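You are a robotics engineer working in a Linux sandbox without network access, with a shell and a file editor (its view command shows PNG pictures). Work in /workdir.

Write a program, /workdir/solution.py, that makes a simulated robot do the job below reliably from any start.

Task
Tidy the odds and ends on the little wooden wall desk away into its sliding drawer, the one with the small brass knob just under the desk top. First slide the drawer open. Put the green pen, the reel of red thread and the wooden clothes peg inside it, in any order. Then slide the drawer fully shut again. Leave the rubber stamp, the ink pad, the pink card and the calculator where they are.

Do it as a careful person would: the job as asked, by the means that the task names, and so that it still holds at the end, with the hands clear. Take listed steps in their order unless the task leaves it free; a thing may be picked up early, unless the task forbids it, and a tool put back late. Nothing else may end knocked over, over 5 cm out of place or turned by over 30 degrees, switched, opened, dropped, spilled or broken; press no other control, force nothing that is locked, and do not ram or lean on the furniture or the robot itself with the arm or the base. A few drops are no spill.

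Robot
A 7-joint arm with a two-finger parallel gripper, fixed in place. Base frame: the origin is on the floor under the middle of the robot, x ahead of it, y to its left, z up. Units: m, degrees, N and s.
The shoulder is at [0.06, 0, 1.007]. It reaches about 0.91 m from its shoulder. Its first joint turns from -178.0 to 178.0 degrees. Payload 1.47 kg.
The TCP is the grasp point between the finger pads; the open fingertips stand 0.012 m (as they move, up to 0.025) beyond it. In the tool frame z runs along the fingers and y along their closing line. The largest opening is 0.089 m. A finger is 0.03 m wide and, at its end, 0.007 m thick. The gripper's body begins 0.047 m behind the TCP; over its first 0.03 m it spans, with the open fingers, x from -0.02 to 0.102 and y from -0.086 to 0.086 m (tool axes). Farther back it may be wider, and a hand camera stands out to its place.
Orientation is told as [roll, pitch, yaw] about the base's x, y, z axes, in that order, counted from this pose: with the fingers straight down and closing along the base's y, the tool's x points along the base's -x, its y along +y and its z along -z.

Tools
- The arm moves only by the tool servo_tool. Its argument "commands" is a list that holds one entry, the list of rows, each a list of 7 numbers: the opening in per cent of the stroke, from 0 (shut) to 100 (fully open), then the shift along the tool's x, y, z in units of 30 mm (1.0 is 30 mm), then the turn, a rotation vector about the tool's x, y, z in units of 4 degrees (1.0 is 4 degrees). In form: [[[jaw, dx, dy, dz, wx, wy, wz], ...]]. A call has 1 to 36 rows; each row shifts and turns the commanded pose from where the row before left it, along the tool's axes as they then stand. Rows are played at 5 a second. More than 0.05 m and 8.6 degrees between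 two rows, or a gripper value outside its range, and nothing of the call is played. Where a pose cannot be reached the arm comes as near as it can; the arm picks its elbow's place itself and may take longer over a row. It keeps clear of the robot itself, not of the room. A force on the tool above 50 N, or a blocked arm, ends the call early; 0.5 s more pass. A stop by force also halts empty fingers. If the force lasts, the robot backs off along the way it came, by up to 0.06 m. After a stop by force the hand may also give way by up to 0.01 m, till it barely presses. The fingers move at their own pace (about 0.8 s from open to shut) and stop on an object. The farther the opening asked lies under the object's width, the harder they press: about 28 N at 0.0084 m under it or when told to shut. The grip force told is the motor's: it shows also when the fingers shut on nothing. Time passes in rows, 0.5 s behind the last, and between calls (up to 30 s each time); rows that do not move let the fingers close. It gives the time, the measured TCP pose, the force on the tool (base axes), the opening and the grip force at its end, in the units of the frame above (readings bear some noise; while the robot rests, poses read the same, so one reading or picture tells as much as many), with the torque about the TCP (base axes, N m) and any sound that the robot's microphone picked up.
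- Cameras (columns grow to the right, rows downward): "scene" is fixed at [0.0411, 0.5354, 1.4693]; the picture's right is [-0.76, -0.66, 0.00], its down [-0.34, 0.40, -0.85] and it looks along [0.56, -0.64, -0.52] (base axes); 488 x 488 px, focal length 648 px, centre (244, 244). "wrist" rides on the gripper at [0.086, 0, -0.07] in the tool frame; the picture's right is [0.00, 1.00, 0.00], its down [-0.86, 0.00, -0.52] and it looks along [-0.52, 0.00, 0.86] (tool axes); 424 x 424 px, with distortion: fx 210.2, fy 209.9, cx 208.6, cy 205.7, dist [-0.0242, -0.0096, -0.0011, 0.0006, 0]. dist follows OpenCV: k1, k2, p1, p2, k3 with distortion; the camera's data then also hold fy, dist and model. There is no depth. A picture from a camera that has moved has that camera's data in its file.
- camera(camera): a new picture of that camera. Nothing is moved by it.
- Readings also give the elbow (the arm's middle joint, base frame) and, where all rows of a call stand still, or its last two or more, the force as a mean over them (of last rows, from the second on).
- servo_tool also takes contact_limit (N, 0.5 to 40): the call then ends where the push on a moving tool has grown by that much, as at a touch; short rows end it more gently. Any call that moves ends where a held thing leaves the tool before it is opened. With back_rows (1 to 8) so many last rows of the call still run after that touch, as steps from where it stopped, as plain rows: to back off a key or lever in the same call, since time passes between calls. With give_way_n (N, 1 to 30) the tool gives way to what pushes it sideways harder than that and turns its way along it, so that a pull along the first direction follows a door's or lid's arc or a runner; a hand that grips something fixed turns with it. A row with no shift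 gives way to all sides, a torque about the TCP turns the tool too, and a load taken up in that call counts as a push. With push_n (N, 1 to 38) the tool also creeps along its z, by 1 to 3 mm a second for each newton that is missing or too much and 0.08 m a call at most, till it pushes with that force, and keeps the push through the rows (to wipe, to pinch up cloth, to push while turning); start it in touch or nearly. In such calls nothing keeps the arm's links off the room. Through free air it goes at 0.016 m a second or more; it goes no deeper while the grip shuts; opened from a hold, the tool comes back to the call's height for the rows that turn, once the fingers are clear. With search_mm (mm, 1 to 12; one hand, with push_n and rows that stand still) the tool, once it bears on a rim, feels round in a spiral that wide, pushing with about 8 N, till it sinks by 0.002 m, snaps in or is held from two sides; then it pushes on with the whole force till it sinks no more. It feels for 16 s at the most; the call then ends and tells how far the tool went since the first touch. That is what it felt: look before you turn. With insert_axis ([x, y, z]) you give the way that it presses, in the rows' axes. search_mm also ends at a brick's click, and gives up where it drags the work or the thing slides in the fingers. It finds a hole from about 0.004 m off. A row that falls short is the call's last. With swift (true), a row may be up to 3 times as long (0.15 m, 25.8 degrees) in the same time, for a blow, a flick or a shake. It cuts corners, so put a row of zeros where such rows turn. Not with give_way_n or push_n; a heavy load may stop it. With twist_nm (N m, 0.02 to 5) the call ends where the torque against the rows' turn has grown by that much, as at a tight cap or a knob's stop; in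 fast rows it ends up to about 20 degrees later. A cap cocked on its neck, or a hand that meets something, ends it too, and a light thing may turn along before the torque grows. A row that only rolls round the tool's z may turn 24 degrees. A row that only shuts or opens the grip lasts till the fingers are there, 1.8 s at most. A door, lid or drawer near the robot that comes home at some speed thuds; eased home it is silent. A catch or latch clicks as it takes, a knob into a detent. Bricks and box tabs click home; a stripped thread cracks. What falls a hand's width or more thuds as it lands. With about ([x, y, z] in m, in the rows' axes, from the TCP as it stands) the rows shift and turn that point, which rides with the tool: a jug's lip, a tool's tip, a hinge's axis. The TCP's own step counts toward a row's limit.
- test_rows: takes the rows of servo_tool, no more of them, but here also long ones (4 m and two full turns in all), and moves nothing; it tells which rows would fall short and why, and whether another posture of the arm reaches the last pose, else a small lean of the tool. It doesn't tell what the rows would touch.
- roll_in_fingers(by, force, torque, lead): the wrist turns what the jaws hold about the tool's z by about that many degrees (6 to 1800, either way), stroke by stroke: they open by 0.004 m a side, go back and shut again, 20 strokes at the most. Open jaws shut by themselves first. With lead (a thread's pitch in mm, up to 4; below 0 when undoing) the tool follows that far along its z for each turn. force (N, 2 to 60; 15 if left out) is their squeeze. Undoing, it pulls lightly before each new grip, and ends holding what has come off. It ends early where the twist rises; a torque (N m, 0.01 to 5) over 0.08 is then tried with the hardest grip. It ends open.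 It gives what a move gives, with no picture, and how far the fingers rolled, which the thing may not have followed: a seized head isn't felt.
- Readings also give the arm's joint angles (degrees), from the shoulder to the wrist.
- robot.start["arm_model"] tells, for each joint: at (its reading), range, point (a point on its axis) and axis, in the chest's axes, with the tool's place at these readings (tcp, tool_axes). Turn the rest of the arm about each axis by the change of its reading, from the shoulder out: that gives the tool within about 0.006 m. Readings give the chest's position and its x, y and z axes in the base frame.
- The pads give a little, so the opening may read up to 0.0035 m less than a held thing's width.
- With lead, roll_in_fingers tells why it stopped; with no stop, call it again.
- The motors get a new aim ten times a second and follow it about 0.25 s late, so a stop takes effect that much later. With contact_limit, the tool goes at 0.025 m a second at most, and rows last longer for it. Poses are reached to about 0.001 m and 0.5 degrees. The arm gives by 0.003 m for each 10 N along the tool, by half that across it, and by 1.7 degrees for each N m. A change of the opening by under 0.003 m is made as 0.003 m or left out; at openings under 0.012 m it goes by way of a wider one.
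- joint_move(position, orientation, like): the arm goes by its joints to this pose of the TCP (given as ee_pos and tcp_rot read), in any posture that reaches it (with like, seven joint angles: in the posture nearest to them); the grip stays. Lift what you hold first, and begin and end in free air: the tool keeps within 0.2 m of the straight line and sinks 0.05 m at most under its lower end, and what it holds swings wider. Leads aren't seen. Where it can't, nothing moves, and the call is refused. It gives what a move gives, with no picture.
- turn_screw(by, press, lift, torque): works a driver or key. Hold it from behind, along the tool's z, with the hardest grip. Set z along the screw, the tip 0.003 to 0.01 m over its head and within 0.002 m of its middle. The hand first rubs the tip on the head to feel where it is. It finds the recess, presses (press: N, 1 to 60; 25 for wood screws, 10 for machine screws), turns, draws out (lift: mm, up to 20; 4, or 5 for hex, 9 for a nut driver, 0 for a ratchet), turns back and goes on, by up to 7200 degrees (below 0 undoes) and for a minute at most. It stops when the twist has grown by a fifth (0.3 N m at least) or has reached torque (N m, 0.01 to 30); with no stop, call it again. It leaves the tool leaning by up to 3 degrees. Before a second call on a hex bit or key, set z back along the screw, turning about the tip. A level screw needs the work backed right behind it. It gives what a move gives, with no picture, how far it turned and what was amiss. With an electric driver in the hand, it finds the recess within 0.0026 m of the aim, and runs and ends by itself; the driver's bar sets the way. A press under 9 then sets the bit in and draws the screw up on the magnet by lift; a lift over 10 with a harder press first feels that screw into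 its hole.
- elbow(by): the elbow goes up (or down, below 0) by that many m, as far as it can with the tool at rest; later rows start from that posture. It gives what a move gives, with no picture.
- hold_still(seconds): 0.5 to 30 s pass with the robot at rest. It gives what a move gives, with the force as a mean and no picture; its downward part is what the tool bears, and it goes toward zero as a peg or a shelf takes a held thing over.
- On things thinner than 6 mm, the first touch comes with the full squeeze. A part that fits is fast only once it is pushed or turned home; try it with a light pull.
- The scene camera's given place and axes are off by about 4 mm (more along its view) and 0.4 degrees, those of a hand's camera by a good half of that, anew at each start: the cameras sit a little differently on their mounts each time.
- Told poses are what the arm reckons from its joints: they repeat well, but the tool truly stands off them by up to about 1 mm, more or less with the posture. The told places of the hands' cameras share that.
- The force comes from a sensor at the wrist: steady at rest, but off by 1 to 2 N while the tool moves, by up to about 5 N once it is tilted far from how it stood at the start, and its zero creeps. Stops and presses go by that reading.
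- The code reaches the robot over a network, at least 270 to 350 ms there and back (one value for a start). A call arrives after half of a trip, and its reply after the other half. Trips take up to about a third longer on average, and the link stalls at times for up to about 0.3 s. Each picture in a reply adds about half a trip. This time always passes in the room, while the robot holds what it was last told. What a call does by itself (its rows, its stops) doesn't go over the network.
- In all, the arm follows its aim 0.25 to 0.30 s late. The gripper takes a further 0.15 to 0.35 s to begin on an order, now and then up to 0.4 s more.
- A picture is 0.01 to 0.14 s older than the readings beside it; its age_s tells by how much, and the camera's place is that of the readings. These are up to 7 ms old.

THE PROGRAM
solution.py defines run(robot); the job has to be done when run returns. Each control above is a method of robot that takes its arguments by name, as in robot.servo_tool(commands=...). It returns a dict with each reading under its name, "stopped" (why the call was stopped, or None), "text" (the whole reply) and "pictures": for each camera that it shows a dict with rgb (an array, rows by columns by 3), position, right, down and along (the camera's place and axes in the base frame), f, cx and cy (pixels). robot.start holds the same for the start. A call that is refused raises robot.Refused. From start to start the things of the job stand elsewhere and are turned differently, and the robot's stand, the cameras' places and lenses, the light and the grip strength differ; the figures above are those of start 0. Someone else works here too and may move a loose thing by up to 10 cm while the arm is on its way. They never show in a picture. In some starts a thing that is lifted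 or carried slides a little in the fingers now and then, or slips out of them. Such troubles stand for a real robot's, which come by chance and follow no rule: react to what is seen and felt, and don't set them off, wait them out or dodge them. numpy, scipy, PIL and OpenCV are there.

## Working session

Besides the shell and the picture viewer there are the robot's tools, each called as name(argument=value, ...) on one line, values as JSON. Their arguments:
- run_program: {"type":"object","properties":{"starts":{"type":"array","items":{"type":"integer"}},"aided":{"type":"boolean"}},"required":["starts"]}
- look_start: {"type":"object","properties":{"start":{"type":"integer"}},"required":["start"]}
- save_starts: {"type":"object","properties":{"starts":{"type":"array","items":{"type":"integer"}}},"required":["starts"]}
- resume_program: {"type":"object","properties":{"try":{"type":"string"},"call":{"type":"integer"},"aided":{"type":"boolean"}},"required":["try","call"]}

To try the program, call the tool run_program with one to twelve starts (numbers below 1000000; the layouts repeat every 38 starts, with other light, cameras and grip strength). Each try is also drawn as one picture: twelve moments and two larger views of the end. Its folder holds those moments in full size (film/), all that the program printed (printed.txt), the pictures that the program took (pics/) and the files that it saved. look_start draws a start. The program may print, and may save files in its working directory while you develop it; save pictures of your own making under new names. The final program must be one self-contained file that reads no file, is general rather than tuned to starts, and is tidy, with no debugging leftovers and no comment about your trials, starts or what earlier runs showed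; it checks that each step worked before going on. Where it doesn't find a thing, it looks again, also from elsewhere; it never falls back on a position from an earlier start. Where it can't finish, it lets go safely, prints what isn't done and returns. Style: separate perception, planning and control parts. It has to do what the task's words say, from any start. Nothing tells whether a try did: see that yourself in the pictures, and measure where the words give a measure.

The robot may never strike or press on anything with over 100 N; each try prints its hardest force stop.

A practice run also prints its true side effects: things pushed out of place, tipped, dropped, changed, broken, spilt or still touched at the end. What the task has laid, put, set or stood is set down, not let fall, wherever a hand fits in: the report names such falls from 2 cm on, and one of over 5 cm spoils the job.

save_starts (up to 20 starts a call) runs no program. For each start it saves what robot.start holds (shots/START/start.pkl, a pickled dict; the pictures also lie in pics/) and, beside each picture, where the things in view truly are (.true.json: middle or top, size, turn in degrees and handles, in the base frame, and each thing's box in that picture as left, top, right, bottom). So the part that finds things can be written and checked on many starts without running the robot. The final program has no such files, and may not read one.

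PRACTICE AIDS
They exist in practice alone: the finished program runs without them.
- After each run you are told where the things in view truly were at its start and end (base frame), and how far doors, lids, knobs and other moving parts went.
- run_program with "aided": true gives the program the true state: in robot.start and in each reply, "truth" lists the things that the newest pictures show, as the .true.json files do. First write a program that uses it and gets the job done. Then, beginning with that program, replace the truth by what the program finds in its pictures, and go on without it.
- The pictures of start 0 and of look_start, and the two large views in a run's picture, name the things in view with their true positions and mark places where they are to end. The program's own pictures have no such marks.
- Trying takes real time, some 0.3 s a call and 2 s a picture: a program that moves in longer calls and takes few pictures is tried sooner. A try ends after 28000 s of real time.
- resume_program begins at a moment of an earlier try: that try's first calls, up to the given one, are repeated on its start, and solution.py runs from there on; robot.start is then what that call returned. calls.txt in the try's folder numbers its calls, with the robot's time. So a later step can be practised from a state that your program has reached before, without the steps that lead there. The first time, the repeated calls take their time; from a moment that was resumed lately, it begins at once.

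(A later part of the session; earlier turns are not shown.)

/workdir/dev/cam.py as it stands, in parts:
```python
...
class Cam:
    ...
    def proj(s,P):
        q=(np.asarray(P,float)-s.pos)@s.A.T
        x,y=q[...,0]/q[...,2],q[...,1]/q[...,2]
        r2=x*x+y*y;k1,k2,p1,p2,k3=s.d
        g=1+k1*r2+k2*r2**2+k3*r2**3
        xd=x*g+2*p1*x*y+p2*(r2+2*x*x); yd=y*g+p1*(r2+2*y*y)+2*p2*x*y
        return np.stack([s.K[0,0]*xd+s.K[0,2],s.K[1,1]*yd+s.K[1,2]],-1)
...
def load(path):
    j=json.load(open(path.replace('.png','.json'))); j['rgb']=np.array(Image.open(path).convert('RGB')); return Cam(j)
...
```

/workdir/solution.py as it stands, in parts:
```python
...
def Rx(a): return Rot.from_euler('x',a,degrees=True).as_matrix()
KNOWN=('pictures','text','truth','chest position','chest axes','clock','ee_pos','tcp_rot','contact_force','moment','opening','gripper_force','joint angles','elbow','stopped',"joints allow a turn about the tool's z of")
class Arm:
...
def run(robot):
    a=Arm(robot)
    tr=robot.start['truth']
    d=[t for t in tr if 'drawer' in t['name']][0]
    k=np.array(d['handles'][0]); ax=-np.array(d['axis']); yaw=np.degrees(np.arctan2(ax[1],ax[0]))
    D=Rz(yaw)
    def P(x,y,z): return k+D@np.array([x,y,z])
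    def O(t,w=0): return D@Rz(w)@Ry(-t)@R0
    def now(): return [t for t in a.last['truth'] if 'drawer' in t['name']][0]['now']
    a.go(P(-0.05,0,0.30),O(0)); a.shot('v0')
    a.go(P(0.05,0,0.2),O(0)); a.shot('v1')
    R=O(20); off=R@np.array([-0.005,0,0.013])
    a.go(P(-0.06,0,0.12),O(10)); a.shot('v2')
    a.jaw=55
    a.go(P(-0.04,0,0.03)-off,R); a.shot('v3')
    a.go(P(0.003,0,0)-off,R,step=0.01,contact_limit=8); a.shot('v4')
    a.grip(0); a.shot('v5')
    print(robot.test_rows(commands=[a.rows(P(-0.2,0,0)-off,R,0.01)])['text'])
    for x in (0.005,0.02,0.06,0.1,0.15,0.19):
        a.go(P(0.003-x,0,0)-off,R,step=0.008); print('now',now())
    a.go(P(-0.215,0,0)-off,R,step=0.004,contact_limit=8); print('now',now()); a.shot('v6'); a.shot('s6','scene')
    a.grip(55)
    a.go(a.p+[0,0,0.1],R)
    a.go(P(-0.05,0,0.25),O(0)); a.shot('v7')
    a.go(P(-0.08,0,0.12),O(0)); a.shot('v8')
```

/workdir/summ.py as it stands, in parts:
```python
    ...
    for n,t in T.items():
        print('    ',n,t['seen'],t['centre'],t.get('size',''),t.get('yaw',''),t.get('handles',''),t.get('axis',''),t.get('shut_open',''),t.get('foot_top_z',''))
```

View /workdir/pics/a.png

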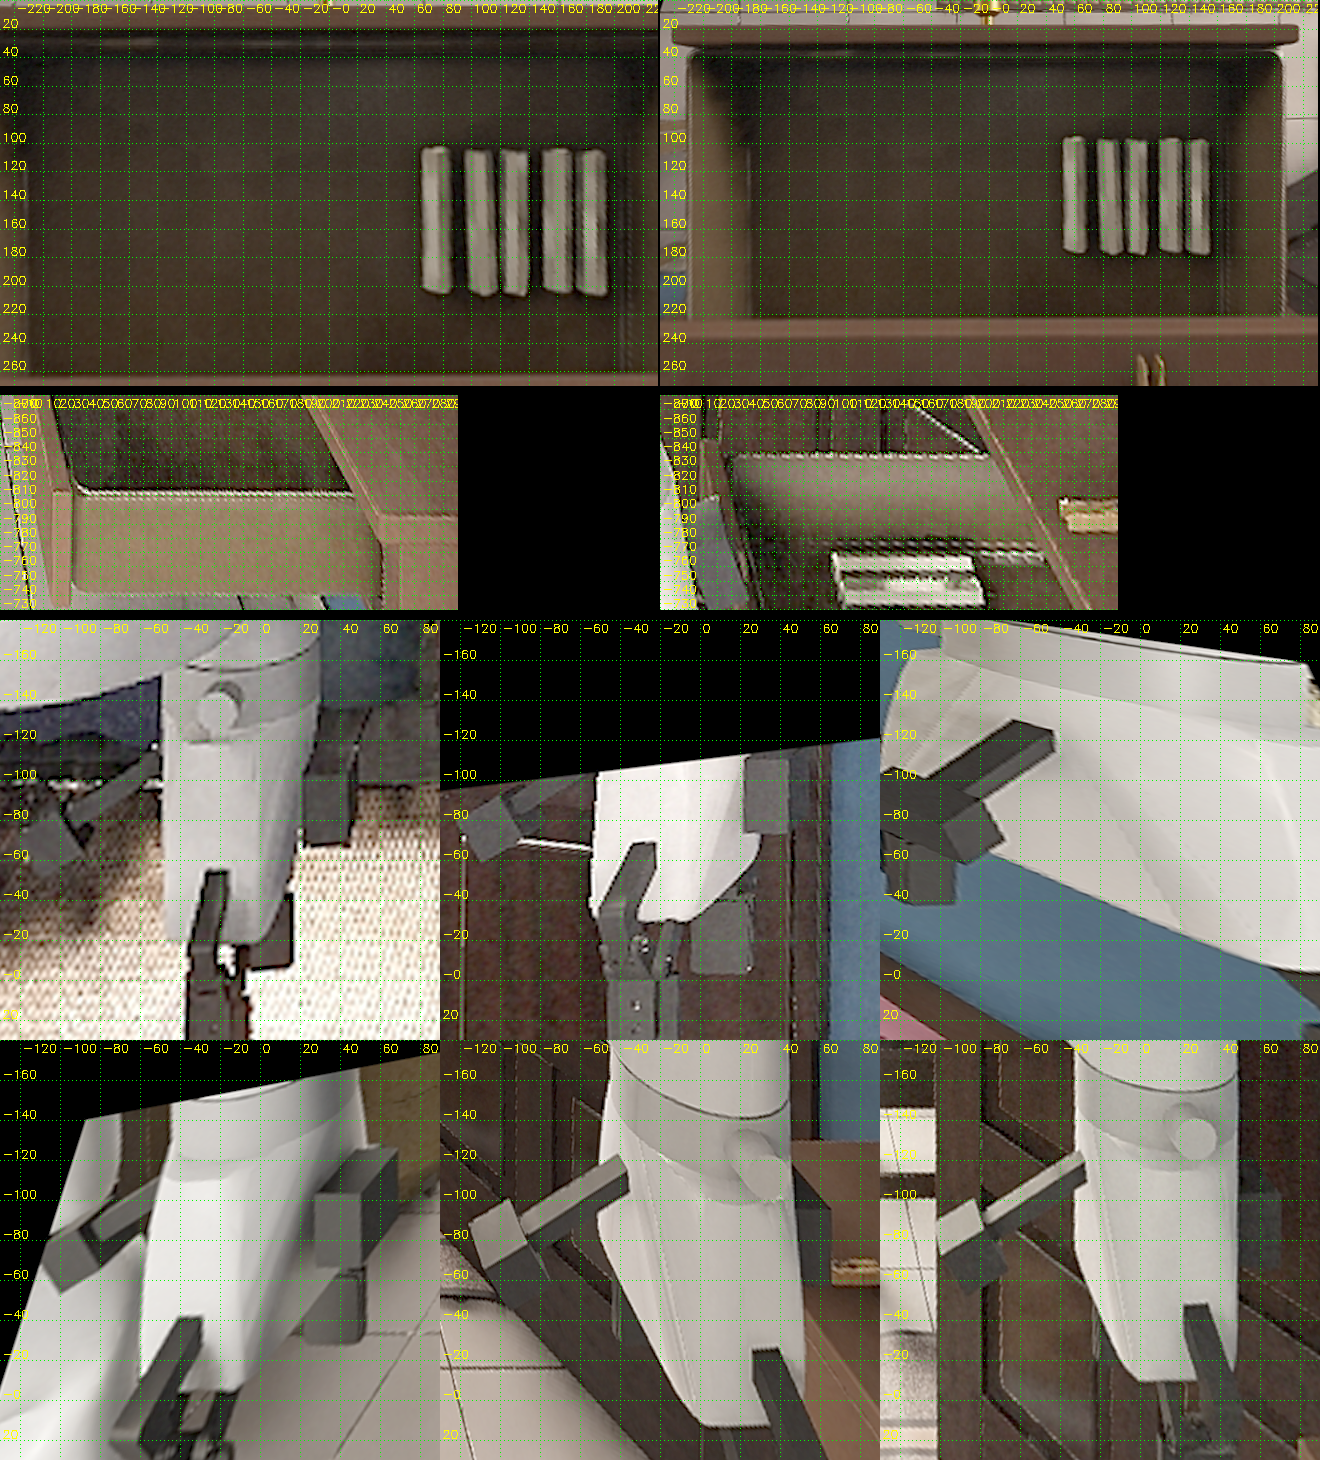

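```bash
cd /workdir/dev; cat > t3.py <<'E'
from cam import *
import matplotlib
E
python3 t3.py 2>&1 | tail -1; cat > data.py <<'E'
import json,pickle,os,numpy as np
def Rz(a):
    a=np.radians(a);return np.array([[np.cos(a),-np.sin(a),0],[np.sin(a),np.cos(a),0],[0,0,1]])
def start(s):
    st=pickle.load(open(f'/workdir/shots/{s}/start.pkl','rb'))
    T=json.load(open(f'/workdir/shots/{s}/pics/000_scene.true.json'))['things']
    d=[t for t in T if 'drawer' in t['name']][0]
    k=np.array(d['handles'][0]);yaw=np.degrees(np.arctan2(-d['axis'][1],-d['axis'][0]))
    return st,k,yaw
E
cat > t3.py <<'E'
from cam import *
from data import *
pts={'wood':[(.03,-.1,.065),(.12,-.05,.065),(.12,.05,.065),(.1,.18,.065),(.06,-.21,.065)],'card':[(.2,-.07,.072),(.2,-.02,.072)],'wall':[(.307,0,.15),(.307,-.15,.12),(.307,.1,.2)],'front':[(.022,-.1,0),(.022,.1,0)],'knob':[(.003,0,0)],'peg':[(.05,.103,.075),(.085,.1,.075)],'pen':[(.063,-.085,.072)],'cap':[(.066,.02,.105)]}
np.set_printoptions(precision=2,suppress=True,linewidth=200)
for n,ps in pts.items():
    out=[]
    for s in range(20):
        st,k,yaw=start(s)
        for cn in('scene',) if n not in('wood','wall','front','card') else ('scene','wrist'):
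            c=Cam(st['pictures'][cn]); v=[]
            for p in ps:
                u=np.round(c.proj(k+Rz(yaw)@np.array(p))).astype(int)
                if (u>3).all() and (u<c.rgb.shape[0]-4).all():
                    w=c.rgb[u[1]-1:u[1]+2,u[0]-1:u[0]+2].reshape(-1,3).mean(0); v.append(w)
            if v:
                v=np.median(v,0); out.append([*v,np.log((v[0]+4)/(v[1]+4)),np.log((v[1]+4)/(v[2]+4))])
    print(n); print(np.percentile(out,[5,25,50,75,95],axis=0).T)
E
python3 t3.py
```

```text
ModuleNotFoundError: No module named 'matplotlib'
wood
[[32.03 36.36 42.44 46.81 52.03]
 [19.76 23.94 27.39 30.14 34.24]
 [14.22 16.28 18.83 22.81 25.74]
 [ 0.33  0.35  0.38  0.42  0.44]
 [ 0.18  0.25  0.28  0.32  0.38]]
card
[[ 24.82  74.86  97.42 111.42 131.31]
 [ 22.47  42.67  51.31  59.88  73.78]
 [ 21.23  46.65  62.25  70.01  88.26]
 [  0.07   0.45   0.58   0.61   0.64]
 [ -0.2   -0.17  -0.13  -0.11   0.04]]
wall
[[ 25.08  31.46  35.81  52.92 133.53]
 [ 37.23  47.62  55.67  72.82 124.96]
 [ 43.3   65.31  71.53  90.65 123.37]
 [ -0.46  -0.4   -0.37  -0.18   0.06]
 [ -0.33  -0.28  -0.26  -0.15   0.05]]
front
[[46.33 60.36 69.06 76.19 94.08]
 [29.1  37.15 43.39 48.11 60.18]
 [20.86 26.42 29.72 34.64 43.  ]
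 [ 0.34  0.4   0.42  0.45  0.47]
 [ 0.24  0.29  0.31  0.34  0.39]]
knob
[[ 43.84  60.58  77.11 102.36 167.49]
 [ 22.98  39.22  46.17  70.81 153.22]
 [  6.34  15.14  22.89  36.39 126.62]
 [  0.08   0.3    0.44   0.48   0.57]
 [  0.06   0.46   0.62   0.9    1.16]]
peg
[[35.14 45.44 59.42 88.17 99.34]
 [21.5  30.81 42.06 60.89 71.39]
 [14.49 19.47 26.58 37.43 43.21]
 [ 0.31  0.33  0.36  0.4   0.43]
 [ 0.28  0.36  0.44  0.47  0.55]]
pen
[[14.06 24.33 31.78 49.67 69.68]
 [18.16 21.78 26.11 51.36 85.62]
 [ 7.13 13.44 19.94 32.89 65.2 ]
 [-0.38 -0.22  0.05  0.11  0.37]
 [ 0.2   0.26  0.37  0.51  0.64]]
cap
[[ 50.74  97.81 109.   118.33 152.65]
 [ 33.74  88.42  97.39 107.11 134.22]
 [ 25.73  73.83  79.    90.44 113.78]
 [  0.06   0.09   0.11   0.13   0.37]
 [  0.15   0.16   0.18   0.2    0.26]]
```

```bash
cd /workdir/dev; cat > t4.py <<'E'
from cam import *
from data import *
import time,glob
def chroma(rgb):
    f=cv2.GaussianBlur(rgb.astype('f4'),(0,0),1.0)+4
    l=np.log(f); return l[...,0]-l[...,1],l[...,1]-l[...,2],f.mean(-1)
def classes(c):
    a,b,v=chroma(c.rgb)
    wood=(np.hypot(a-.39,b-.29)<.16)&(v>14)&(v<110)
    blue=(a<-.18)&(b<-.1)&(b>-.5)
    pink=(a>.4)&(b<-.02)&(v>35)
    return np.dstack([wood,blue,pink]).astype('f4')
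def sample(c,img,P):
    q=(P-c.pos)@c.A.T
    uv=c.proj(P).astype('f4'); bad=(q[...,2]<.02)|(np.hypot(q[...,0],q[...,1])>1.6*q[...,2]); uv[bad]=-9
    return cv2.remap(img,uv[...,0],uv[...,1],cv2.INTER_LINEAR)
def find(cs,res=.01):
    X,Y=np.meshgrid(np.arange(-.12,.4,res),np.arange(-.32,.321,res),indexing='ij')
    top=(X>0)&(X<.29)&(abs(Y)<.245); back=X>.29
    T=np.dstack([1.*top-1.*back-.5*(~top&~back),1.*back-1.*top,4.*top-4.*~top]).astype('f4')
    cl=[classes(c) for c in cs]; best=[]
    xs=np.arange(.1,1.35,res);ys=np.arange(-.8,.8,res)
    G=np.stack(np.broadcast_arrays(xs[:,None],ys[None,:],.86),-1)
    for yaw in range(-180,180,3):
        P=G@Rz(yaw).T
        m=sum(sample(c,k,P) for c,k in zip(cs,cl))
        s=cv2.matchTemplate(m,T,cv2.TM_CCORR)/top.sum()
        i,j=np.unravel_index(s.argmax(),s.shape)
        best.append((s[i,j],yaw,Rz(yaw)@[xs[i]+.12-.017,ys[j]+.32,0]))
    best.sort(key=lambda b:-b[0]); b=best[0]
    alt=[x for x in best if abs((x[1]-b[1]+180)%360-180)>30][0]
    return b,alt
np.set_printoptions(precision=3,suppress=True)
for s in range(20):
    st,k,yaw=start(s); cs=[Cam(st['pictures'][n]) for n in('scene','wrist')]
    t=time.time(); o=f'{s:2d}'
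    for u in (cs,cs[:1],cs[1:]):
        b,alt=find(u); o+=f' | {b[0]:.2f} alt {alt[0]:.2f} yaw {b[1]-yaw:4.0f} {(Rz(-yaw)@(b[2]-k))[:2]*1000//1}'
    print(o,round(time.time()-t,1))
for f in sorted(glob.glob('../runs/004*/pics/002_wrist.png')):
    s=int(f.split('start')[1].split('/')[0]); st,k,yaw=start(s)
    b,alt=find([load(f)]); print(s,f'{b[0]:.2f} alt {alt[0]:.2f} yaw {b[1]-yaw:4.0f} {(Rz(-yaw)@(b[2]-k))[:2]*1000//1}')
E
python3 t4.py
```

```text
 0 | 1.83 alt 1.55 yaw   12 [-43. -44.] | 0.95 alt 0.84 yaw   15 [-35. -41.] | 0.88 alt 0.74 yaw   12 [-43. -44.] 1.4
 1 | 1.33 alt 1.06 yaw    0 [-22.   0.] | 0.67 alt 0.60 yaw   90 [-515.  482.] | 0.75 alt 0.64 yaw    0 [-22.   0.] 1.3
 2 | 1.44 alt 1.18 yaw   -3 [-17.   1.] | 0.85 alt 0.63 yaw   -3 [-19. -28.] | 0.67 alt 0.64 yaw  -12 [-68.  41.] 1.3
 3 | 1.38 alt 1.21 yaw   12 [-49. -22.] | 0.88 alt 0.72 yaw   15 [-54. -32.] | 0.55 alt 0.46 yaw    0 [-12.   0.] 1.3
 4 | 1.51 alt 1.15 yaw    0 [-12. -20.] | 0.91 alt 0.60 yaw    0 [-12.  30.] | 0.72 alt 0.61 yaw   -9 [-41. -17.] 1.4
 5 | 1.40 alt 1.15 yaw    0 [-22.  10.] | 0.89 alt 0.68 yaw    0 [-22.  10.] | 0.61 alt 0.46 yaw   -6 [-88.  31.] 1.4
 6 | 1.83 alt 1.44 yaw   -6 [-19.  19.] | 0.90 alt 0.67 yaw   -9 [-29.  31.] | 0.95 alt 0.83 yaw    0 [-22.   0.] 1.4
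 7 | 1.24 alt 0.95 yaw   -6 [-49. -19.] | 1.00 alt 0.84 yaw   -3 [-42. -45.] | 0.32 alt 0.30 yaw   51 [ 65. -80.] 1.3
 8 | 1.85 alt 1.47 yaw   -6 [-13.  23.] | 0.87 alt 0.74 yaw    3 [ -9. 143.] | 1.02 alt 0.83 yaw   -6 [-4. 22.] 1.4
 9 | 1.93 alt 1.62 yaw    0 [-22.   0.] | 0.99 alt 0.84 yaw    9 [-45. -34.] | 0.95 alt 0.80 yaw    0 [-22.   0.] 1.4
10 | 1.45 alt 1.24 yaw  -15 [-42.  48.] | 0.89 alt 0.66 yaw   -9 [-29.  31.] | 0.61 alt 0.52 yaw   -9 [-89.  30.] 1.3
11 | 1.64 alt 1.38 yaw    0 [-22.   0.] | 0.69 alt 0.65 yaw  -15 [-54.  10.] | 0.98 alt 0.82 yaw    9 [-27. -21.] 1.3
12 | 1.51 alt 1.36 yaw  -12 [-31.  11.] | 0.76 alt 0.67 yaw   -6 [-47. -14.] | 0.79 alt 0.76 yaw  -18 [-16.  25.] 1.3
13 | 1.80 alt 1.52 yaw    0 [-32. -10.] | 0.95 alt 0.84 yaw   15 [-56. -39.] | 0.89 alt 0.71 yaw    0 [-22.   0.] 1.4
14 | 1.75 alt 1.48 yaw   -6 [-40.  11.] | 0.86 alt 0.66 yaw   -6 [-40.  11.] | 0.94 alt 0.84 yaw   12 [-35. -41.] 1.4
15 | 1.71 alt 1.37 yaw   -3 [-11.   6.] | 0.83 alt 0.65 yaw    0 [ -2. 140.] | 0.96 alt 0.79 yaw    6 [-22. -34.] 1.3
16 | 1.32 alt 0.95 yaw   -3 [-24.   9.] | 0.77 alt 0.58 yaw    3 [-23. 120.] | 0.69 alt 0.49 yaw   -3 [-84.  12.] 1.3
17 | 1.92 alt 1.43 yaw    0 [-22.  -1.] | 0.79 alt 0.62 yaw   -3 [-29. 155.] | 1.20 alt 0.85 yaw    0 [-22.  -1.] 1.3
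18 | 1.61 alt 1.34 yaw    6 [-54. -22.] | 0.91 alt 0.77 yaw    9 [-50. -12.] | 0.75 alt 0.55 yaw   -6 [-40.   1.] 1.4
19 | 1.55 alt 1.30 yaw   -3 [-17.  -1.] | 0.91 alt 0.68 yaw  -12 [-30.  22.] | 0.71 alt 0.63 yaw   -6 [10.  6.] 1.4
0 0.97 alt 0.92 yaw    9 [-24. -22.]
17 1.05 alt 1.02 yaw   12 [-30. -31.]
2 1.01 alt 0.93 yaw    6 [-24. -15.]
7 1.02 alt 0.96 yaw    6 [-30. -11.]
9 1.00 alt 0.87 yaw   -6 [-19.  14.]/workdir/dev/t4.py:15: RuntimeWarning: overflow encountered in cast
  uv=c.proj(P).astype('f4'); bad=(q[...,2]<.02)|(np.hypot(q[...,0],q[...,1])>1.6*q[...,2]); uv[bad]=-9
```

```bash
cd /workdir; mkdir -p dev/parts; cat > dev/parts/0_head.py <<'E'
"""Put the pen, the thread reel and the clothes peg away in the drawer of the wall desk.

Parts, in order: geometry, perception (pictures to places), planning (places to hand poses),
control (hand poses to robot calls) and the job, which ties them together.

Places are given in the desk frame: its origin is the middle of the knob's head with the drawer
shut, x points into the desk, y to the left and z up. Units are metres, degrees and newtons.
"""
import itertools
from dataclasses import dataclass, field, replace

import cv2
import numpy as np
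from scipy.spatial.transform import Rotation

# ======================================================================================
# Geometry
# ======================================================================================

# Build of the desk.
DESK_HEIGHT = 0.86          # a first guess, until the knob has been seen from two sides
TOP_Z = 0.065
TOP_FRONT, TOP_BACK, TOP_HALF_WIDTH = 0.014, 0.304, 0.245
FLOOR_Z, RIM_Z = -0.033, 0.040
INNER_FRONT, INNER_BACK, INNER_HALF_WIDTH = 0.035, 0.245, 0.200
KNOB_WIDTH = 0.021

# Length, width and height of the things as they lie or stand, in the order they are put away.
SIZES = {
    "pen": (0.142, 0.011, 0.010),
    "clothes peg": (0.072, 0.013, 0.010),
    "thread reel": (0.029, 0.029, 0.040),
}
REEL_ON_SIDE = (0.040, 0.029, 0.029)

# Build of the hand.
STROKE = 0.089
FINGERS_DOWN = np.diag([-1.0, 1.0, -1.0])
UP = np.array([0.0, 0.0, 1.0])


def about_z(degrees):
    cos, sin = np.cos(np.radians(degrees)), np.sin(np.radians(degrees))
    return np.array([[cos, -sin, 0.0], [sin, cos, 0.0], [0.0, 0.0, 1.0]])


def bearing(vector):
    return np.degrees(np.arctan2(vector[1], vector[0]))


def wrapped(angle, middle=0.0, period=360.0):
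    """The equivalent of the angle that lies nearest to middle."""
    return (angle - middle + period / 2) % period - period / 2 + middle


def tip_reach(opening):
    """How far the fingertips stand beyond the TCP: they swing forward as they close."""
    return np.sqrt(0.055 ** 2 - (opening / 2 - 0.009) ** 2) - 0.030


def box_corners(xs, ys, zs):
    return np.array(list(itertools.product(xs, ys, zs)))


def hand_boxes(opening):
    """The hand's parts as boxes (x, y and z spans) in the tool frame."""
    gap, tip = opening / 2, tip_reach(opening)
    boxes = [((-0.022, 0.022), (-0.056, 0.056), (-0.080, -0.047)),
             ((-0.056, 0.040), (-0.056, 0.056), (-0.150, -0.080)),
             ((0.070, 0.116), (-0.022, 0.022), (-0.100, -0.060))]
    for side in (-1, 1):
        for outer, near, far in ((0.008, 0.0, 0.020), (0.014, 0.020, 0.036),
                                 (0.026, 0.036, 0.050), (0.040, 0.050, 0.075)):
            boxes.append(((-0.015, 0.015), (side * gap, side * (gap + outer)), (tip - far, tip - near)))
    return boxes


@dataclass
class Frame:
    """An upright frame, given in the base frame."""
    origin: np.ndarray
    yaw: float

    def to_base(self, points):
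        return np.asarray(points, float) @ about_z(self.yaw).T + self.origin

    def from_base(self, points):
        return (np.asarray(points, float) - self.origin) @ about_z(self.yaw)


@dataclass
class Pose:
    """A pose of the tool: turned by yaw from fingers-down, then leant so that the fingers point
    along the level vector lean, by as many degrees as that vector is long."""
    position: np.ndarray
    yaw: float = 0.0
    lean: np.ndarray = field(default_factory=lambda: np.zeros(3))

    def __post_init__(self):
        self.position = np.asarray(self.position, float)
        self.lean = np.asarray(self.lean, float)

    @classmethod
    def from_axes(cls, position, axes):
        level = axes[:, 2] * [1, 1, 0]
        size = np.linalg.norm(level)
        pose = cls(position, 0.0, level / max(size, 1e-9) * np.degrees(np.arctan2(size, -axes[2, 2])))
        pose.yaw = bearing((pose.swing.T @ axes @ FINGERS_DOWN)[:, 0])
        return pose

    @property
    def swing(self):
        return Rotation.from_rotvec(np.cross(self.lean, UP), degrees=True).as_matrix()

    @property
    def axes(self):
        return self.swing @ about_z(self.yaw) @ FINGERS_DOWN

    def shifted(self, by):
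        return replace(self, position=self.position + by)

    def backed_off(self, distance):
        return self.shifted(-distance * self.axes[:, 2])

    def towards(self, other, part):
        return Pose(self.position + part * (other.position - self.position),
                    self.yaw + part * (other.yaw - self.yaw),
                    self.lean + part * (other.lean - self.lean))


@dataclass
class Thing:
    """Where a thing is: the middle of its footprint, and the bearing of its length."""
    name: str
    foot: np.ndarray
    yaw: float
    size: tuple

    @property
    def is_round(self):
        return self.size[0] == self.size[1]


E
cat > dev/parts/2_plan.py <<'E'
# ======================================================================================
# Planning
# ======================================================================================

KNOB_IN_TOOL = np.array([-0.005, 0.0, 0.013])
KNOB_LEAN = 20.0            # keeps the hand's body off the edge of the desk top
UPRIGHT_FROM = 0.085        # with the drawer this far out the hand can stand upright
OPEN_AIM, OPEN_ENOUGH = 0.192, 0.160
HOVER = 0.055
AMPLE_ROOM = 0.012

# The part of the drawer that each thing should take, so that room is left for the others.
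BERTHS = {"pen": (-0.015, -0.13), "clothes peg": (0.015, -0.02), "thread reel": (-0.01, 0.04)}


def knob_pose(out, lean):
    """The pose that holds the knob when the drawer is this far out."""
    pose = Pose([-out, 0.0, 0.0], 0.0, [lean, 0.0, 0.0])
    return pose.shifted(-pose.axes @ KNOB_IN_TOOL)


def box_points(xs, ys, zs, step=0.01):
    """Points on the faces of a box."""
    spans = [np.linspace(a, b, int(np.ceil(abs(b - a) / step)) + 1) for a, b in (xs, ys, zs)]
    points = box_corners(*spans)
    return points[((points == points.min(0)) | (points == points.max(0))).any(1)]


def hand_points(opening):
    return np.vstack([box_points(*box) for box in hand_boxes(opening)])


def thing_points(thing):
    length, width, height = thing.size
    points = box_points((-length / 2, length / 2), (-width / 2, width / 2), (0.0, height))
    return points @ about_z(thing.yaw).T + thing.foot


class Room:
    """Free space, from obstacles given as (mask over the plan, z of their top)."""

    def __init__(self, obstacles):
        self.layers = [(cv2.distanceTransform((~mask).astype(np.uint8), cv2.DIST_L2, 5) * PLAN_STEP, top)
                       for mask, top in obstacles if mask.any()]

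    def clearance(self, points):
        """The least distance from any obstacle of the points along the last axis but one."""
        cells = np.rint((points[..., :2] - PLAN[0, 0]) / PLAN_STEP).astype(int)
        rows, columns = np.moveaxis(np.clip(cells, 0, np.array(PLAN.shape[:2]) - 1), -1, 0)
        least = np.ones(points.shape[:-2])
        for distance, top in self.layers:
            gaps = np.hypot(distance[rows, columns], np.maximum(points[..., 2] - top, 0.0))
            least = np.minimum(least, gaps.min(-1))
        return least


def room_around(level, clutter, things, out):
    """The free space over the desk top or the drawer's floor, with the drawer this far out."""
    x, y = PLAN[..., 0], PLAN[..., 1]
    obstacles = [(clutter, level + 0.022), (x > TOP_BACK, 1.0)]
    obstacles += [(footprint(thing), thing.foot[2] + thing.size[2]) for thing in things]
    if level == FLOOR_Z:
        obstacles += [(x > TOP_FRONT, TOP_Z), (x < INNER_FRONT - out, RIM_Z),
                      (np.abs(y) > INNER_HALF_WIDTH, RIM_Z)]
    return Room(obstacles)


@dataclass
class Grasp:
    pose: Pose              # with the shut fingertips just above the surface
    opening: float


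def tip_depth(pose, opening):
    """How far the lowest corner of the fingertips lies under the TCP."""
    half = opening / 2 + 0.007
    return -(box_corners((-0.015, 0.015), (-half, half), [tip_reach(opening)]) @ pose.axes[2]).min()


def grasp_pose(thing, yaw, lean, offset):
    pose = Pose(np.zeros(3), yaw, lean)
    along = about_z(thing.yaw)[:, 0]
    aim = thing.foot + offset * along + UP * min(thing.size[2] / 2, 0.012)
    height = thing.foot[2] + tip_depth(pose, thing.size[1]) + 0.001
    fingers = pose.axes[:, 2]
    return replace(pose, position=aim + fingers * (height - aim[2]) / fingers[2])


def grasp_options(thing, room, shoulder, lean):
    """Grasps across the thing, the hand leaning away from the shoulder; the best comes first."""
    outward = bearing(thing.foot - shoulder)
    leaning = about_z(outward)[:, 0] * lean
    yaws = np.arange(0.0, 360.0, 15.0) if thing.is_round else thing.yaw + np.array([0.0, 180.0])
    play = max(thing.size[0] / 2 - 0.025, 0.0) * 0.6
    rated = []
    for spare in (0.030, 0.020, 0.012):
        opening = thing.size[1] + spare
        points = hand_points(opening)
        for yaw, offset in itertools.product(yaws, np.unique(np.linspace(-play, play, 7))):
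            yaw = wrapped(yaw, outward - 180 + WRIST_SLACK)
            pose = grasp_pose(thing, yaw, leaning, offset)
            placed = points @ pose.axes.T + pose.position
            clearance = min(room.clearance(placed), room.clearance(pose.backed_off(0.03).position
                                                                   + points @ pose.axes.T))
            strain = abs(yaw + 90) / 90 + 2 * (yaw > outward - 8)
            merit = min(clearance, 0.008) + 0.15 * spare - 0.1 * abs(offset) - 0.0006 * strain
            rated.append((merit, Grasp(pose, opening)))
    return [grasp for _, grasp in sorted(rated, key=lambda pair: -pair[0])]


def release_opening(thing):
    return thing.size[1] + 0.012


def set_down_options(thing, hold, room, out):
    """Poses that stand the held thing on a free part of the drawer's floor; the best comes first.

    hold is the hand's pose at the moment when the thing stood where thing says."""
    shape = np.vstack([hand_points(release_opening(thing)) @ hold.axes.T + hold.position,
                       thing_points(thing)]) - thing.foot
    spots = box_corners(np.arange(INNER_FRONT - out + 0.03, TOP_FRONT - 0.03, 0.005),
                        np.arange(-INNER_HALF_WIDTH, INNER_HALF_WIDTH, 0.005), [FLOOR_Z])
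    berth = np.array(BERTHS[thing.name]) + [(INNER_FRONT - out + TOP_FRONT) / 2, 0.0]
    detour = np.linalg.norm(spots[:, :2] - berth, axis=1)
    rated = []
    for yaw in (-90.0, -75.0, -105.0, -50.0, -130.0, -20.0, -270.0):
        turn = about_z(yaw - hold.yaw)
        clearance = room.clearance(spots[:, None] + shape @ turn.T)
        merit = np.minimum(clearance, AMPLE_ROOM) - 0.03 * detour - 3e-5 * abs(yaw + 90)
        best = merit.argmax()
        pose = Pose(spots[best] + turn @ (hold.position - thing.foot), yaw, turn @ hold.lean)
        rated.append((merit[best], pose))
    return [pose for _, pose in sorted(rated, key=lambda pair: -pair[0])]


def carry_route(thing, hold, goal, room):
    """Poses that take the held thing off the desk, as low as is safe, to just above the goal."""
    shape = (np.vstack([hand_points(thing.size[1]) @ hold.axes.T + hold.position, thing_points(thing)])
             - hold.position) @ hold.axes
    for lift in np.arange(0.018, 0.08, 0.008):
        height = hold.position[2] + lift + TOP_Z - thing.foot[2]
        lifted = replace(hold, position=[*hold.position[:2], height])
        corner = replace(goal, position=[goal.position[0], np.clip(hold.position[1], -0.12, 0.12), height])
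        over = replace(goal, position=[*goal.position[:2], height])
        passed = [a.towards(b, part) for a, b in ((lifted, corner), (corner, over))
                  for part in np.linspace(0.0, 1.0, 16)]
        if min(room.clearance(shape @ pose.axes.T + pose.position) for pose in passed) > AMPLE_ROOM:
            break
    return [lifted, corner, over]


E
cat > dev/parts/3_ctrl.py <<'E'
# ======================================================================================
# Control
# ======================================================================================

WRIST_SLACK = 8.0           # so far the arm makes up for the end of its last joint's range
BRISK, STEADY, SLOW, CREEP = 0.030, 0.015, 0.005, 0.001     # shift per row
GIVE = np.array([0.00015, 0.00015, 0.0003])                 # m per N along the tool's axes
MAX_ROWS = 36


class Arm:
    """Moves the hand between poses given in the current frame."""

    def __init__(self, robot):
        self.robot = robot
        self.reading = robot.start
        self.frame = Frame(np.zeros(3), 0.0)
        self.jaw = STROKE
        self.base_shoulder = np.add(robot.start["chest position"], robot.start["arm_model"]["point"][1])

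    @property
    def shoulder(self):
        return self.frame.from_base(self.base_shoulder)

    @property
    def base_axes(self):
        return Rotation.from_euler("xyz", self.reading["tcp_rot"], degrees=True).as_matrix() @ FINGERS_DOWN

    @property
    def pose(self):
        """The tool's pose; its yaw also tells which way round the wrist is wound."""
        pose = Pose.from_axes(self.frame.from_base(self.reading["ee_pos"]),
                              about_z(-self.frame.yaw) @ self.base_axes)
        pose.yaw = wrapped(pose.yaw, self.outward(pose) - 180 - self.reading["joint angles"][6])
        return pose

    @property
    def opening(self):
        return self.reading["opening"]

    @property
    def force(self):
        return np.array(self.reading["contact_force"]) @ about_z(self.frame.yaw)

    def outward(self, pose):
        return bearing(pose.position - self.shoulder)

    def wound(self, pose):
        """The same pose, with the yaw that lies within the range of the wrist."""
        return replace(pose, yaw=wrapped(pose.yaw, self.outward(pose) - 180 + WRIST_SLACK))

    def rows(self, poses, step, turn):
        rows, last = [], self.pose
        for goal in poses:
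            angle = abs(goal.yaw - last.yaw) + np.linalg.norm(goal.lean - last.lean)
            count = int(np.ceil(max(np.linalg.norm(goal.position - last.position) / step, angle / turn, 1)))
            chain = [last.towards(goal, i / count) for i in range(count + 1)]
            for a, b in zip(chain, chain[1:]):
                shift = a.axes.T @ (b.position - a.position) / 0.030
                spin = Rotation.from_matrix(a.axes.T @ b.axes).as_rotvec(degrees=True) / 4.0
                rows.append([100 * self.jaw / STROKE, *shift.tolist(), *spin.tolist()])
            last = goal
        return rows

    def can_reach(self, *poses):
        rows = self.rows(poses, 0.25, 45.0)
        return "every row is in reach" in self.robot.test_rows(commands=[rows])["text"]

    def move(self, *poses, step=BRISK, turn=8.0, guard=None):
        """Go through the poses. Tells whether the move ran to its end without being stopped."""
        rows = self.rows(poses, step, turn)
        options = {} if guard is None else {"contact_limit": guard}
        for first in range(0, len(rows), MAX_ROWS):
            self.reading = self.robot.servo_tool(commands=[rows[first:first + MAX_ROWS]], **options)
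            if self.reading["stopped"]:
                return False
        return True

    def is_at(self, pose, within=0.005):
        now = self.pose
        return (np.linalg.norm(now.position - pose.position) < within
                and Rotation.from_matrix(now.axes.T @ pose.axes).magnitude() < np.radians(4))

    def shift(self, by, **options):
        return self.move(self.pose.shifted(by), **options)

    def grip(self, opening):
        self.jaw = opening
        self.reading = self.robot.servo_tool(commands=[[[100 * opening / STROKE] + [0.0] * 6]])

    def relief(self):
        """The shift that takes the load off the hand."""
        axes = self.pose.axes
        return axes @ (GIVE * (self.force @ axes))

    def straighten(self, pose):
        """Take the pose with the elbow up and the wrist within its range."""
        pose = self.wound(pose)
        like = [wrapped(self.outward(pose) + self.frame.yaw), 0.0, 0.0, 100.0, 0.0, 80.0,
                float(np.clip(self.outward(pose) - 180 - pose.yaw, -170, 170))]
        axes = about_z(self.frame.yaw) @ pose.axes @ FINGERS_DOWN
        try:
            self.reading = self.robot.joint_move(
                position=self.frame.to_base(pose.position).tolist(), like=like,
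                orientation=Rotation.from_matrix(axes).as_euler("xyz", degrees=True).tolist())
        except self.robot.Refused:
            self.move(pose)

    def look(self, camera="wrist"):
        return self.view(self.robot.camera(camera=camera)["pictures"][camera], camera)

    def view(self, picture, camera):
        view = View(picture)
        if camera == "wrist":
            view.hide([box_points(*box) @ self.base_axes.T + self.reading["ee_pos"]
                       for box in hand_boxes(self.opening)])
        return view


E
cat > dev/aided_perc.py <<'E'
PLAN_STEP = 0.002
PLAN = np.dstack(np.meshgrid(np.arange(-0.24, 0.36, PLAN_STEP), np.arange(-0.32, 0.32, PLAN_STEP), indexing="ij"))
def footprint(thing, margin=0.0):
    local = np.abs((PLAN - thing.foot[:2]) @ about_z(thing.yaw)[:2, :2])
    if thing.is_round:
        return np.linalg.norm(local, axis=-1) < thing.size[0] / 2 + margin
    return (local < np.array(thing.size[:2]) / 2 + margin).all(-1)
class View:
    def __init__(s,p): pass
    def hide(s,b): pass
E
cat > dev/logwrap.py <<'E'

import pickle, sys as _sys
class Logged:
    def __init__(s, robot):
        s.r=robot; s.start=robot.start; s.Refused=robot.Refused; s.last=robot.start; s.n=0; s.truth=robot.start.get('truth'); s.f=open('log.txt','w')
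    def note(s,*a): print(*a,file=s.f,flush=True)
    def __getattr__(s,name):
        def call(**k):
            who='/'.join(_sys._getframe(i).f_code.co_name for i in (4,3,2) if _depth()>i+1)
            s.n+=1
            try: l=getattr(s.r,name)(**k)
            except s.Refused as e:
                s.note(s.n,who,name,'REFUSED',e); raise
            if l.get('truth'): s.truth=l['truth']
            if name=='camera':
                pickle.dump(dict(pic=l['pictures'][k['camera']],cam=k['camera'],truth=l.get('truth'),who=who,reading={a:b for a,b in s.last.items() if a not in('pictures','truth','arm_model')}),open(f'c{s.n:03d}.pkl','wb'))
                s.note(s.n,who,'camera',k['camera'])
            elif name=='test_rows': s.note(s.n,who,'test',l['text'][:150])
            else:
                s.last=l
                known=('pictures','text','truth','chest position','chest axes','clock','ee_pos','tcp_rot','contact_force','moment','opening','gripper_force','joint angles','elbow','stopped',"joints allow a turn about the tool's z of",'mean force')
                s.note(s.n,who,l['clock'],'p',l['ee_pos'],l['tcp_rot'],'F',l['contact_force'],'o',l['opening'],'q',[round(q) for q in l['joint angles']],(l['stopped'] or '')[:70],{a:b for a,b in l.items() if a not in known and not a.startswith('stopped')} or '')
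            return l
        return call
def _depth():
    f=_sys._getframe(); n=0
    while f: n+=1; f=f.f_back
    return n-1
E
cat > dev/aided_job.py <<'E'
def run(robot):
    robot=Logged(robot); arm=Arm(robot); rng=np.random.default_rng(int(robot.start['ee_pos'][0]*1e4))
    d=[t for t in robot.truth if 'drawer' in t['name']][0]
    yaw=bearing(-np.array(d['axis'])); desk=Frame(np.array(d['handles'][0])+about_z(yaw)[:,0]*0.003,yaw)
    arm.frame=Frame(desk.origin+about_z(yaw)@[0,0.002,0],yaw+0.5)
    def vp(x,y,z,lean=0):
        p=Pose([x,y,z],0,[lean,0,0]); o=arm.outward(p)
        return arm.wound(replace(p,yaw=o-15 if abs(o)<15 else 0))
    st=vp(-0.13,0,0.32); now=arm.pose
    arm.move(replace(st,yaw=now.yaw+arm.outward(st)-arm.outward(now))); arm.straighten(st); arm.look()
    arm.move(vp(0.03,0,0.24,12)); arm.look()
    arm.jaw=0.046
    arm.move(arm.wound(Pose([-0.07,0,0.16],0,[15,0,0])),arm.wound(knob_pose(0,20).shifted([-0.05,0,0.03]))); arm.look()
    arm.move(arm.wound(knob_pose(0,20)),step=SLOW,guard=6); arm.grip(0); arm.shift(arm.relief())
    x0=arm.pose.position[0]
    def slide(dist):
        n=int(np.ceil(abs(dist)/0.04)); goal=arm.pose.position[0]+dist
        for i in range(n):
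            r=arm.relief()*[0,1,1]
            arm.shift(r+[(goal-arm.pose.position[0])/(n-i),0,0],step=SLOW,guard=40 if i==0 else 15)
        arm.shift(arm.relief())
    def regrip(lean):
        arm.grip(0.034); p=arm.pose; k=p.position+p.axes@KNOB_IN_TOOL
        q=replace(p,lean=[lean,0,0]); q=replace(q,position=k-q.axes@KNOB_IN_TOOL)
        arm.move(q,step=SLOW,turn=4); arm.grip(0); arm.shift(arm.relief())
    slide(-0.085); regrip(0); slide(-0.107); arm.grip(0.046)
    p=arm.pose; out=-(p.position+p.axes@KNOB_IN_TOOL)[0]
    arm.move(p.shifted([0,0,0.06])); arm.look(); arm.shift([0,0,0.06])
    arm.frame=desk
    def things():
        o={}
        for t in robot.truth:
            if t['name'] in SIZES:
                f=desk.from_base([*t['centre'][:2],t['foot_top_z'][0]]); sz=SIZES[t['name']]
                if t['name']=='thread reel' and t['tilt']>45: sz=REEL_ON_SIDE
                o[t['name']]=Thing(t['name'],f,t['yaw']-desk.yaw,sz)
        return o
    x,y=PLAN[...,0],PLAN[...,1]
    cl_top=(x>0.135)&(y<0.13); cl_fl=(y>0.065)&(x>0.1-out)
    for name in SIZES:
        arm.jaw=STROKE
        arm.move(vp(-0.04,0,0.2)); arm.look(); T=things()
        arm.move(vp(0.03,0,0.24,12)); arm.look(); T.update(things())
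        th=T[name]
        if th.foot[2]<0.03: continue
        top=room_around(TOP_Z,cl_top,[t for t in T.values() if t is not th and t.foot[2]>0.03],out)
        fl=room_around(FLOOR_Z,cl_fl,[t for t in T.values() if t is not th and t.foot[2]<0.03],out)
        for lean in (0,10,20,30):
            g=grasp_options(th,top,arm.shoulder,lean)[0]
            far=about_z(arm.outward(g.pose))[:,0]*0.015
            if arm.can_reach(g.pose.backed_off(HOVER).shifted(far),g.pose.shifted(far)): break
        robot.note('grasp',name,g)
        arm.jaw=g.opening
        arm.move(g.pose.backed_off(0.11),g.pose.backed_off(HOVER)); arm.look()
        robot.note('hover truth',things().get(name))
        arm.move(g.pose.backed_off(0.008),step=SLOW,guard=4)
        arm.move(g.pose.backed_off(-0.006),step=CREEP,guard=3); arm.look()
        p=arm.pose; robot.note('touch height',p.position[2]-tip_depth(p,arm.opening)-TOP_Z)
        arm.shift(UP*(0.001+max(0,tip_depth(p,th.size[1])-tip_depth(p,arm.opening)))); arm.grip(0)
        hold=arm.pose; arm.look()
        goal=set_down_options(th,hold,fl,out)[0]; route=carry_route(th,hold,goal,top); robot.note('goal',goal,'lift',route[0].position[2]-hold.position[2])
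        ok=arm.move(route[0],step=SLOW*2) and arm.move(*route[1:],step=STEADY); arm.look()
        if ok: ok=arm.move(goal.shifted(UP*0.012),step=SLOW,guard=4)
        if ok: arm.move(goal.shifted(-UP*0.008),step=CREEP,guard=3); robot.note('down',arm.pose.position-goal.position)
        arm.grip(release_opening(th)); arm.shift(UP*0.05,step=SLOW*2); arm.look()
        arm.move(replace(arm.pose,position=[*arm.pose.position[:2],0.16]))
    arm.jaw=STROKE
    arm.move(vp(-0.04,0,0.2)); arm.look()
    arm.jaw=0.046; k=arm.wound(knob_pose(out,0))
    arm.move(k.shifted(UP*0.13),k.shifted(UP*0.06)); arm.look(); arm.move(k,step=SLOW,guard=6); arm.grip(0); arm.shift(arm.relief())
    slide(out-0.085); regrip(20)
    arm.shift([0.04,0,0],step=SLOW,guard=40); arm.shift(arm.relief()*[0,1,1]+[x0-arm.pose.position[0]-0.01,0,0],step=SLOW,guard=15)
    arm.shift([0.025,0,0],step=CREEP,guard=10); robot.note('shut',arm.pose.position[0]-x0)
    arm.shift(arm.relief()); arm.grip(0.046)
    arm.move(arm.wound(knob_pose(0,20).shifted([-0.05,0,0.03])),step=STEADY); arm.look()
    arm.jaw=STROKE
    arm.move(arm.wound(Pose([-0.07,0,0.16],0,[15,0,0])),vp(0.03,0,0.24,12)); arm.look()
E
cat dev/parts/0_head.py dev/aided_perc.py dev/parts/2_plan.py dev/parts/3_ctrl.py dev/logwrap.py dev/aided_job.py > solution.py; python3 -c "import solution"
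```

```text
(no output)
```

run_program(starts=[7,9,0], aided=true)

```text
start 7: the program ran to its end; ended at 215 s after 116 calls; force stops 0; side effects: none; picture: runs/005_start7/film.png
truly, at the start (base frame, m): order desk drawer middle [0.455, -0.426, 0.782], slid to 0.0 (shut 0.0, open 0.203); pen middle [0.347, -0.459, 0.865], turned -125.0 degrees; thread reel middle [0.431, -0.375, 0.88], turned -45.0 degrees; clothes peg middle [0.488, -0.318, 0.865], turned -45.0 degrees
truly, at the end (base frame, m): order desk drawer middle [0.32, -0.292, 0.782], slid to 0.1905 (shut 0.0, open 0.203); pen middle [0.229, -0.363, 0.767], turned -135.0 degrees; order desk drawer top [0.337, -0.309, 0.762], turned -45.0 degrees; thread reel middle [0.321, -0.271, 0.782], turned 25.0 degrees; clothes peg middle [0.324, -0.32, 0.767], turned -135.0 degrees; white candle middle [0.397, -0.263, 0.771], turned -45.0 degrees; white candle middle [0.419, -0.243, 0.771], turned -43.0 degrees; white candle middle [0.435, -0.227, 0.771], turned -45.0 degrees; index card middle [0.467, -0.502, 0.867], turned 45.0 degrees; white candle middle [0.455, -0.206, 0.771], turned -45.0 degrees; ink pad middle [0.58, -0.452, 0.868], turned -135.0 degrees; white candle middle [0.472, -0.191, 0.771], turned -45.0 degrees; calculator middle [0.403, -0.601, 0.87], turned -129.0 degrees; rubber stamp middle [0.672, -0.374, 0.899], turned -135.0 degrees; ceiling fan regulator middle [0.608, -0.466, 1.25], turned to 0.0 degrees (shut 0.0, open 240.0)
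truly, parts that move: order desk drawer slides from 0 (shut) to 203 (open) mm: 0 at the start, 0 to 190.5 on the way, 190.5 at the end; ceiling fan regulator turns from 0 (shut) to 240 (open) degrees: 0 at the start, 0 to 0 on the way, 0 at the end; wash room light switch turns from -7 (shut) to 7 (open) degrees: 7 at the start, 7 to 7 on the way, 7 at the end; work light switch turns from -7 (shut) to 7 (open) degrees: 7 at the start, 7 to 7 on the way, 7 at the end; sink light switch turns from -7 (shut) to 7 (open) degrees: -7 at the start, -7 to -7 on the way, -7 at the end

start 9: the program ran to its end; ended at 222 s after 117 calls; force stops 0; side effects: none; picture: runs/005_start9/film.png
truly, at the start (base frame, m): order desk drawer middle [0.773, 0.17, 0.782], slid to 0.0 (shut 0.0, open 0.203); pen middle [0.72, 0.07, 0.865], turned -80.0 degrees; thread reel middle [0.72, 0.19, 0.88], turned 0.0 degrees; clothes peg middle [0.72, 0.27, 0.865], turned 0.0 degrees
truly, at the end (base frame, m): order desk drawer middle [0.773, 0.17, 0.782], slid to 0.0 (shut 0.0, open 0.203); index card middle [0.835, 0.125, 0.867], turned 90.0 degrees; ink pad middle [0.88, 0.24, 0.868], turned -90.0 degrees; calculator middle [0.86, 0.01, 0.87], turned -84.0 degrees; rubber stamp middle [0.89, 0.36, 0.899], turned -90.0 degrees
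truly, parts that move: order desk drawer slides from 0 (shut) to 203 (open) mm: 0 at the start, 0 to 190.3 on the way, 0 at the end

start 0: the program ran to its end; ended at 221 s after 116 calls; force stops 0; side effects: none; picture: runs/005_start0/film.png
truly, at the start (base frame, m): order desk drawer middle [0.773, 0.02, 0.782], slid to 0.0 (shut 0.0, open 0.203); pen middle [0.72, -0.08, 0.865], turned -80.0 degrees; thread reel middle [0.72, 0.04, 0.88], turned 0.0 degrees; clothes peg middle [0.72, 0.12, 0.865], turned 0.0 degrees
truly, at the end (base frame, m): order desk drawer middle [0.773, 0.02, 0.782], slid to 0.0 (shut 0.0, open 0.203); index card middle [0.835, -0.025, 0.867], turned 90.0 degrees; ink pad middle [0.88, 0.09, 0.868], turned -90.0 degrees; calculator middle [0.86, -0.14, 0.87], turned -84.0 degrees; rubber stamp middle [0.89, 0.21, 0.899], turned -90.0 degrees
truly, parts that move: order desk drawer slides from 0 (shut) to 203 (open) mm: 0 at the start, 0 to 190.5 on the way, 0 at the end
```

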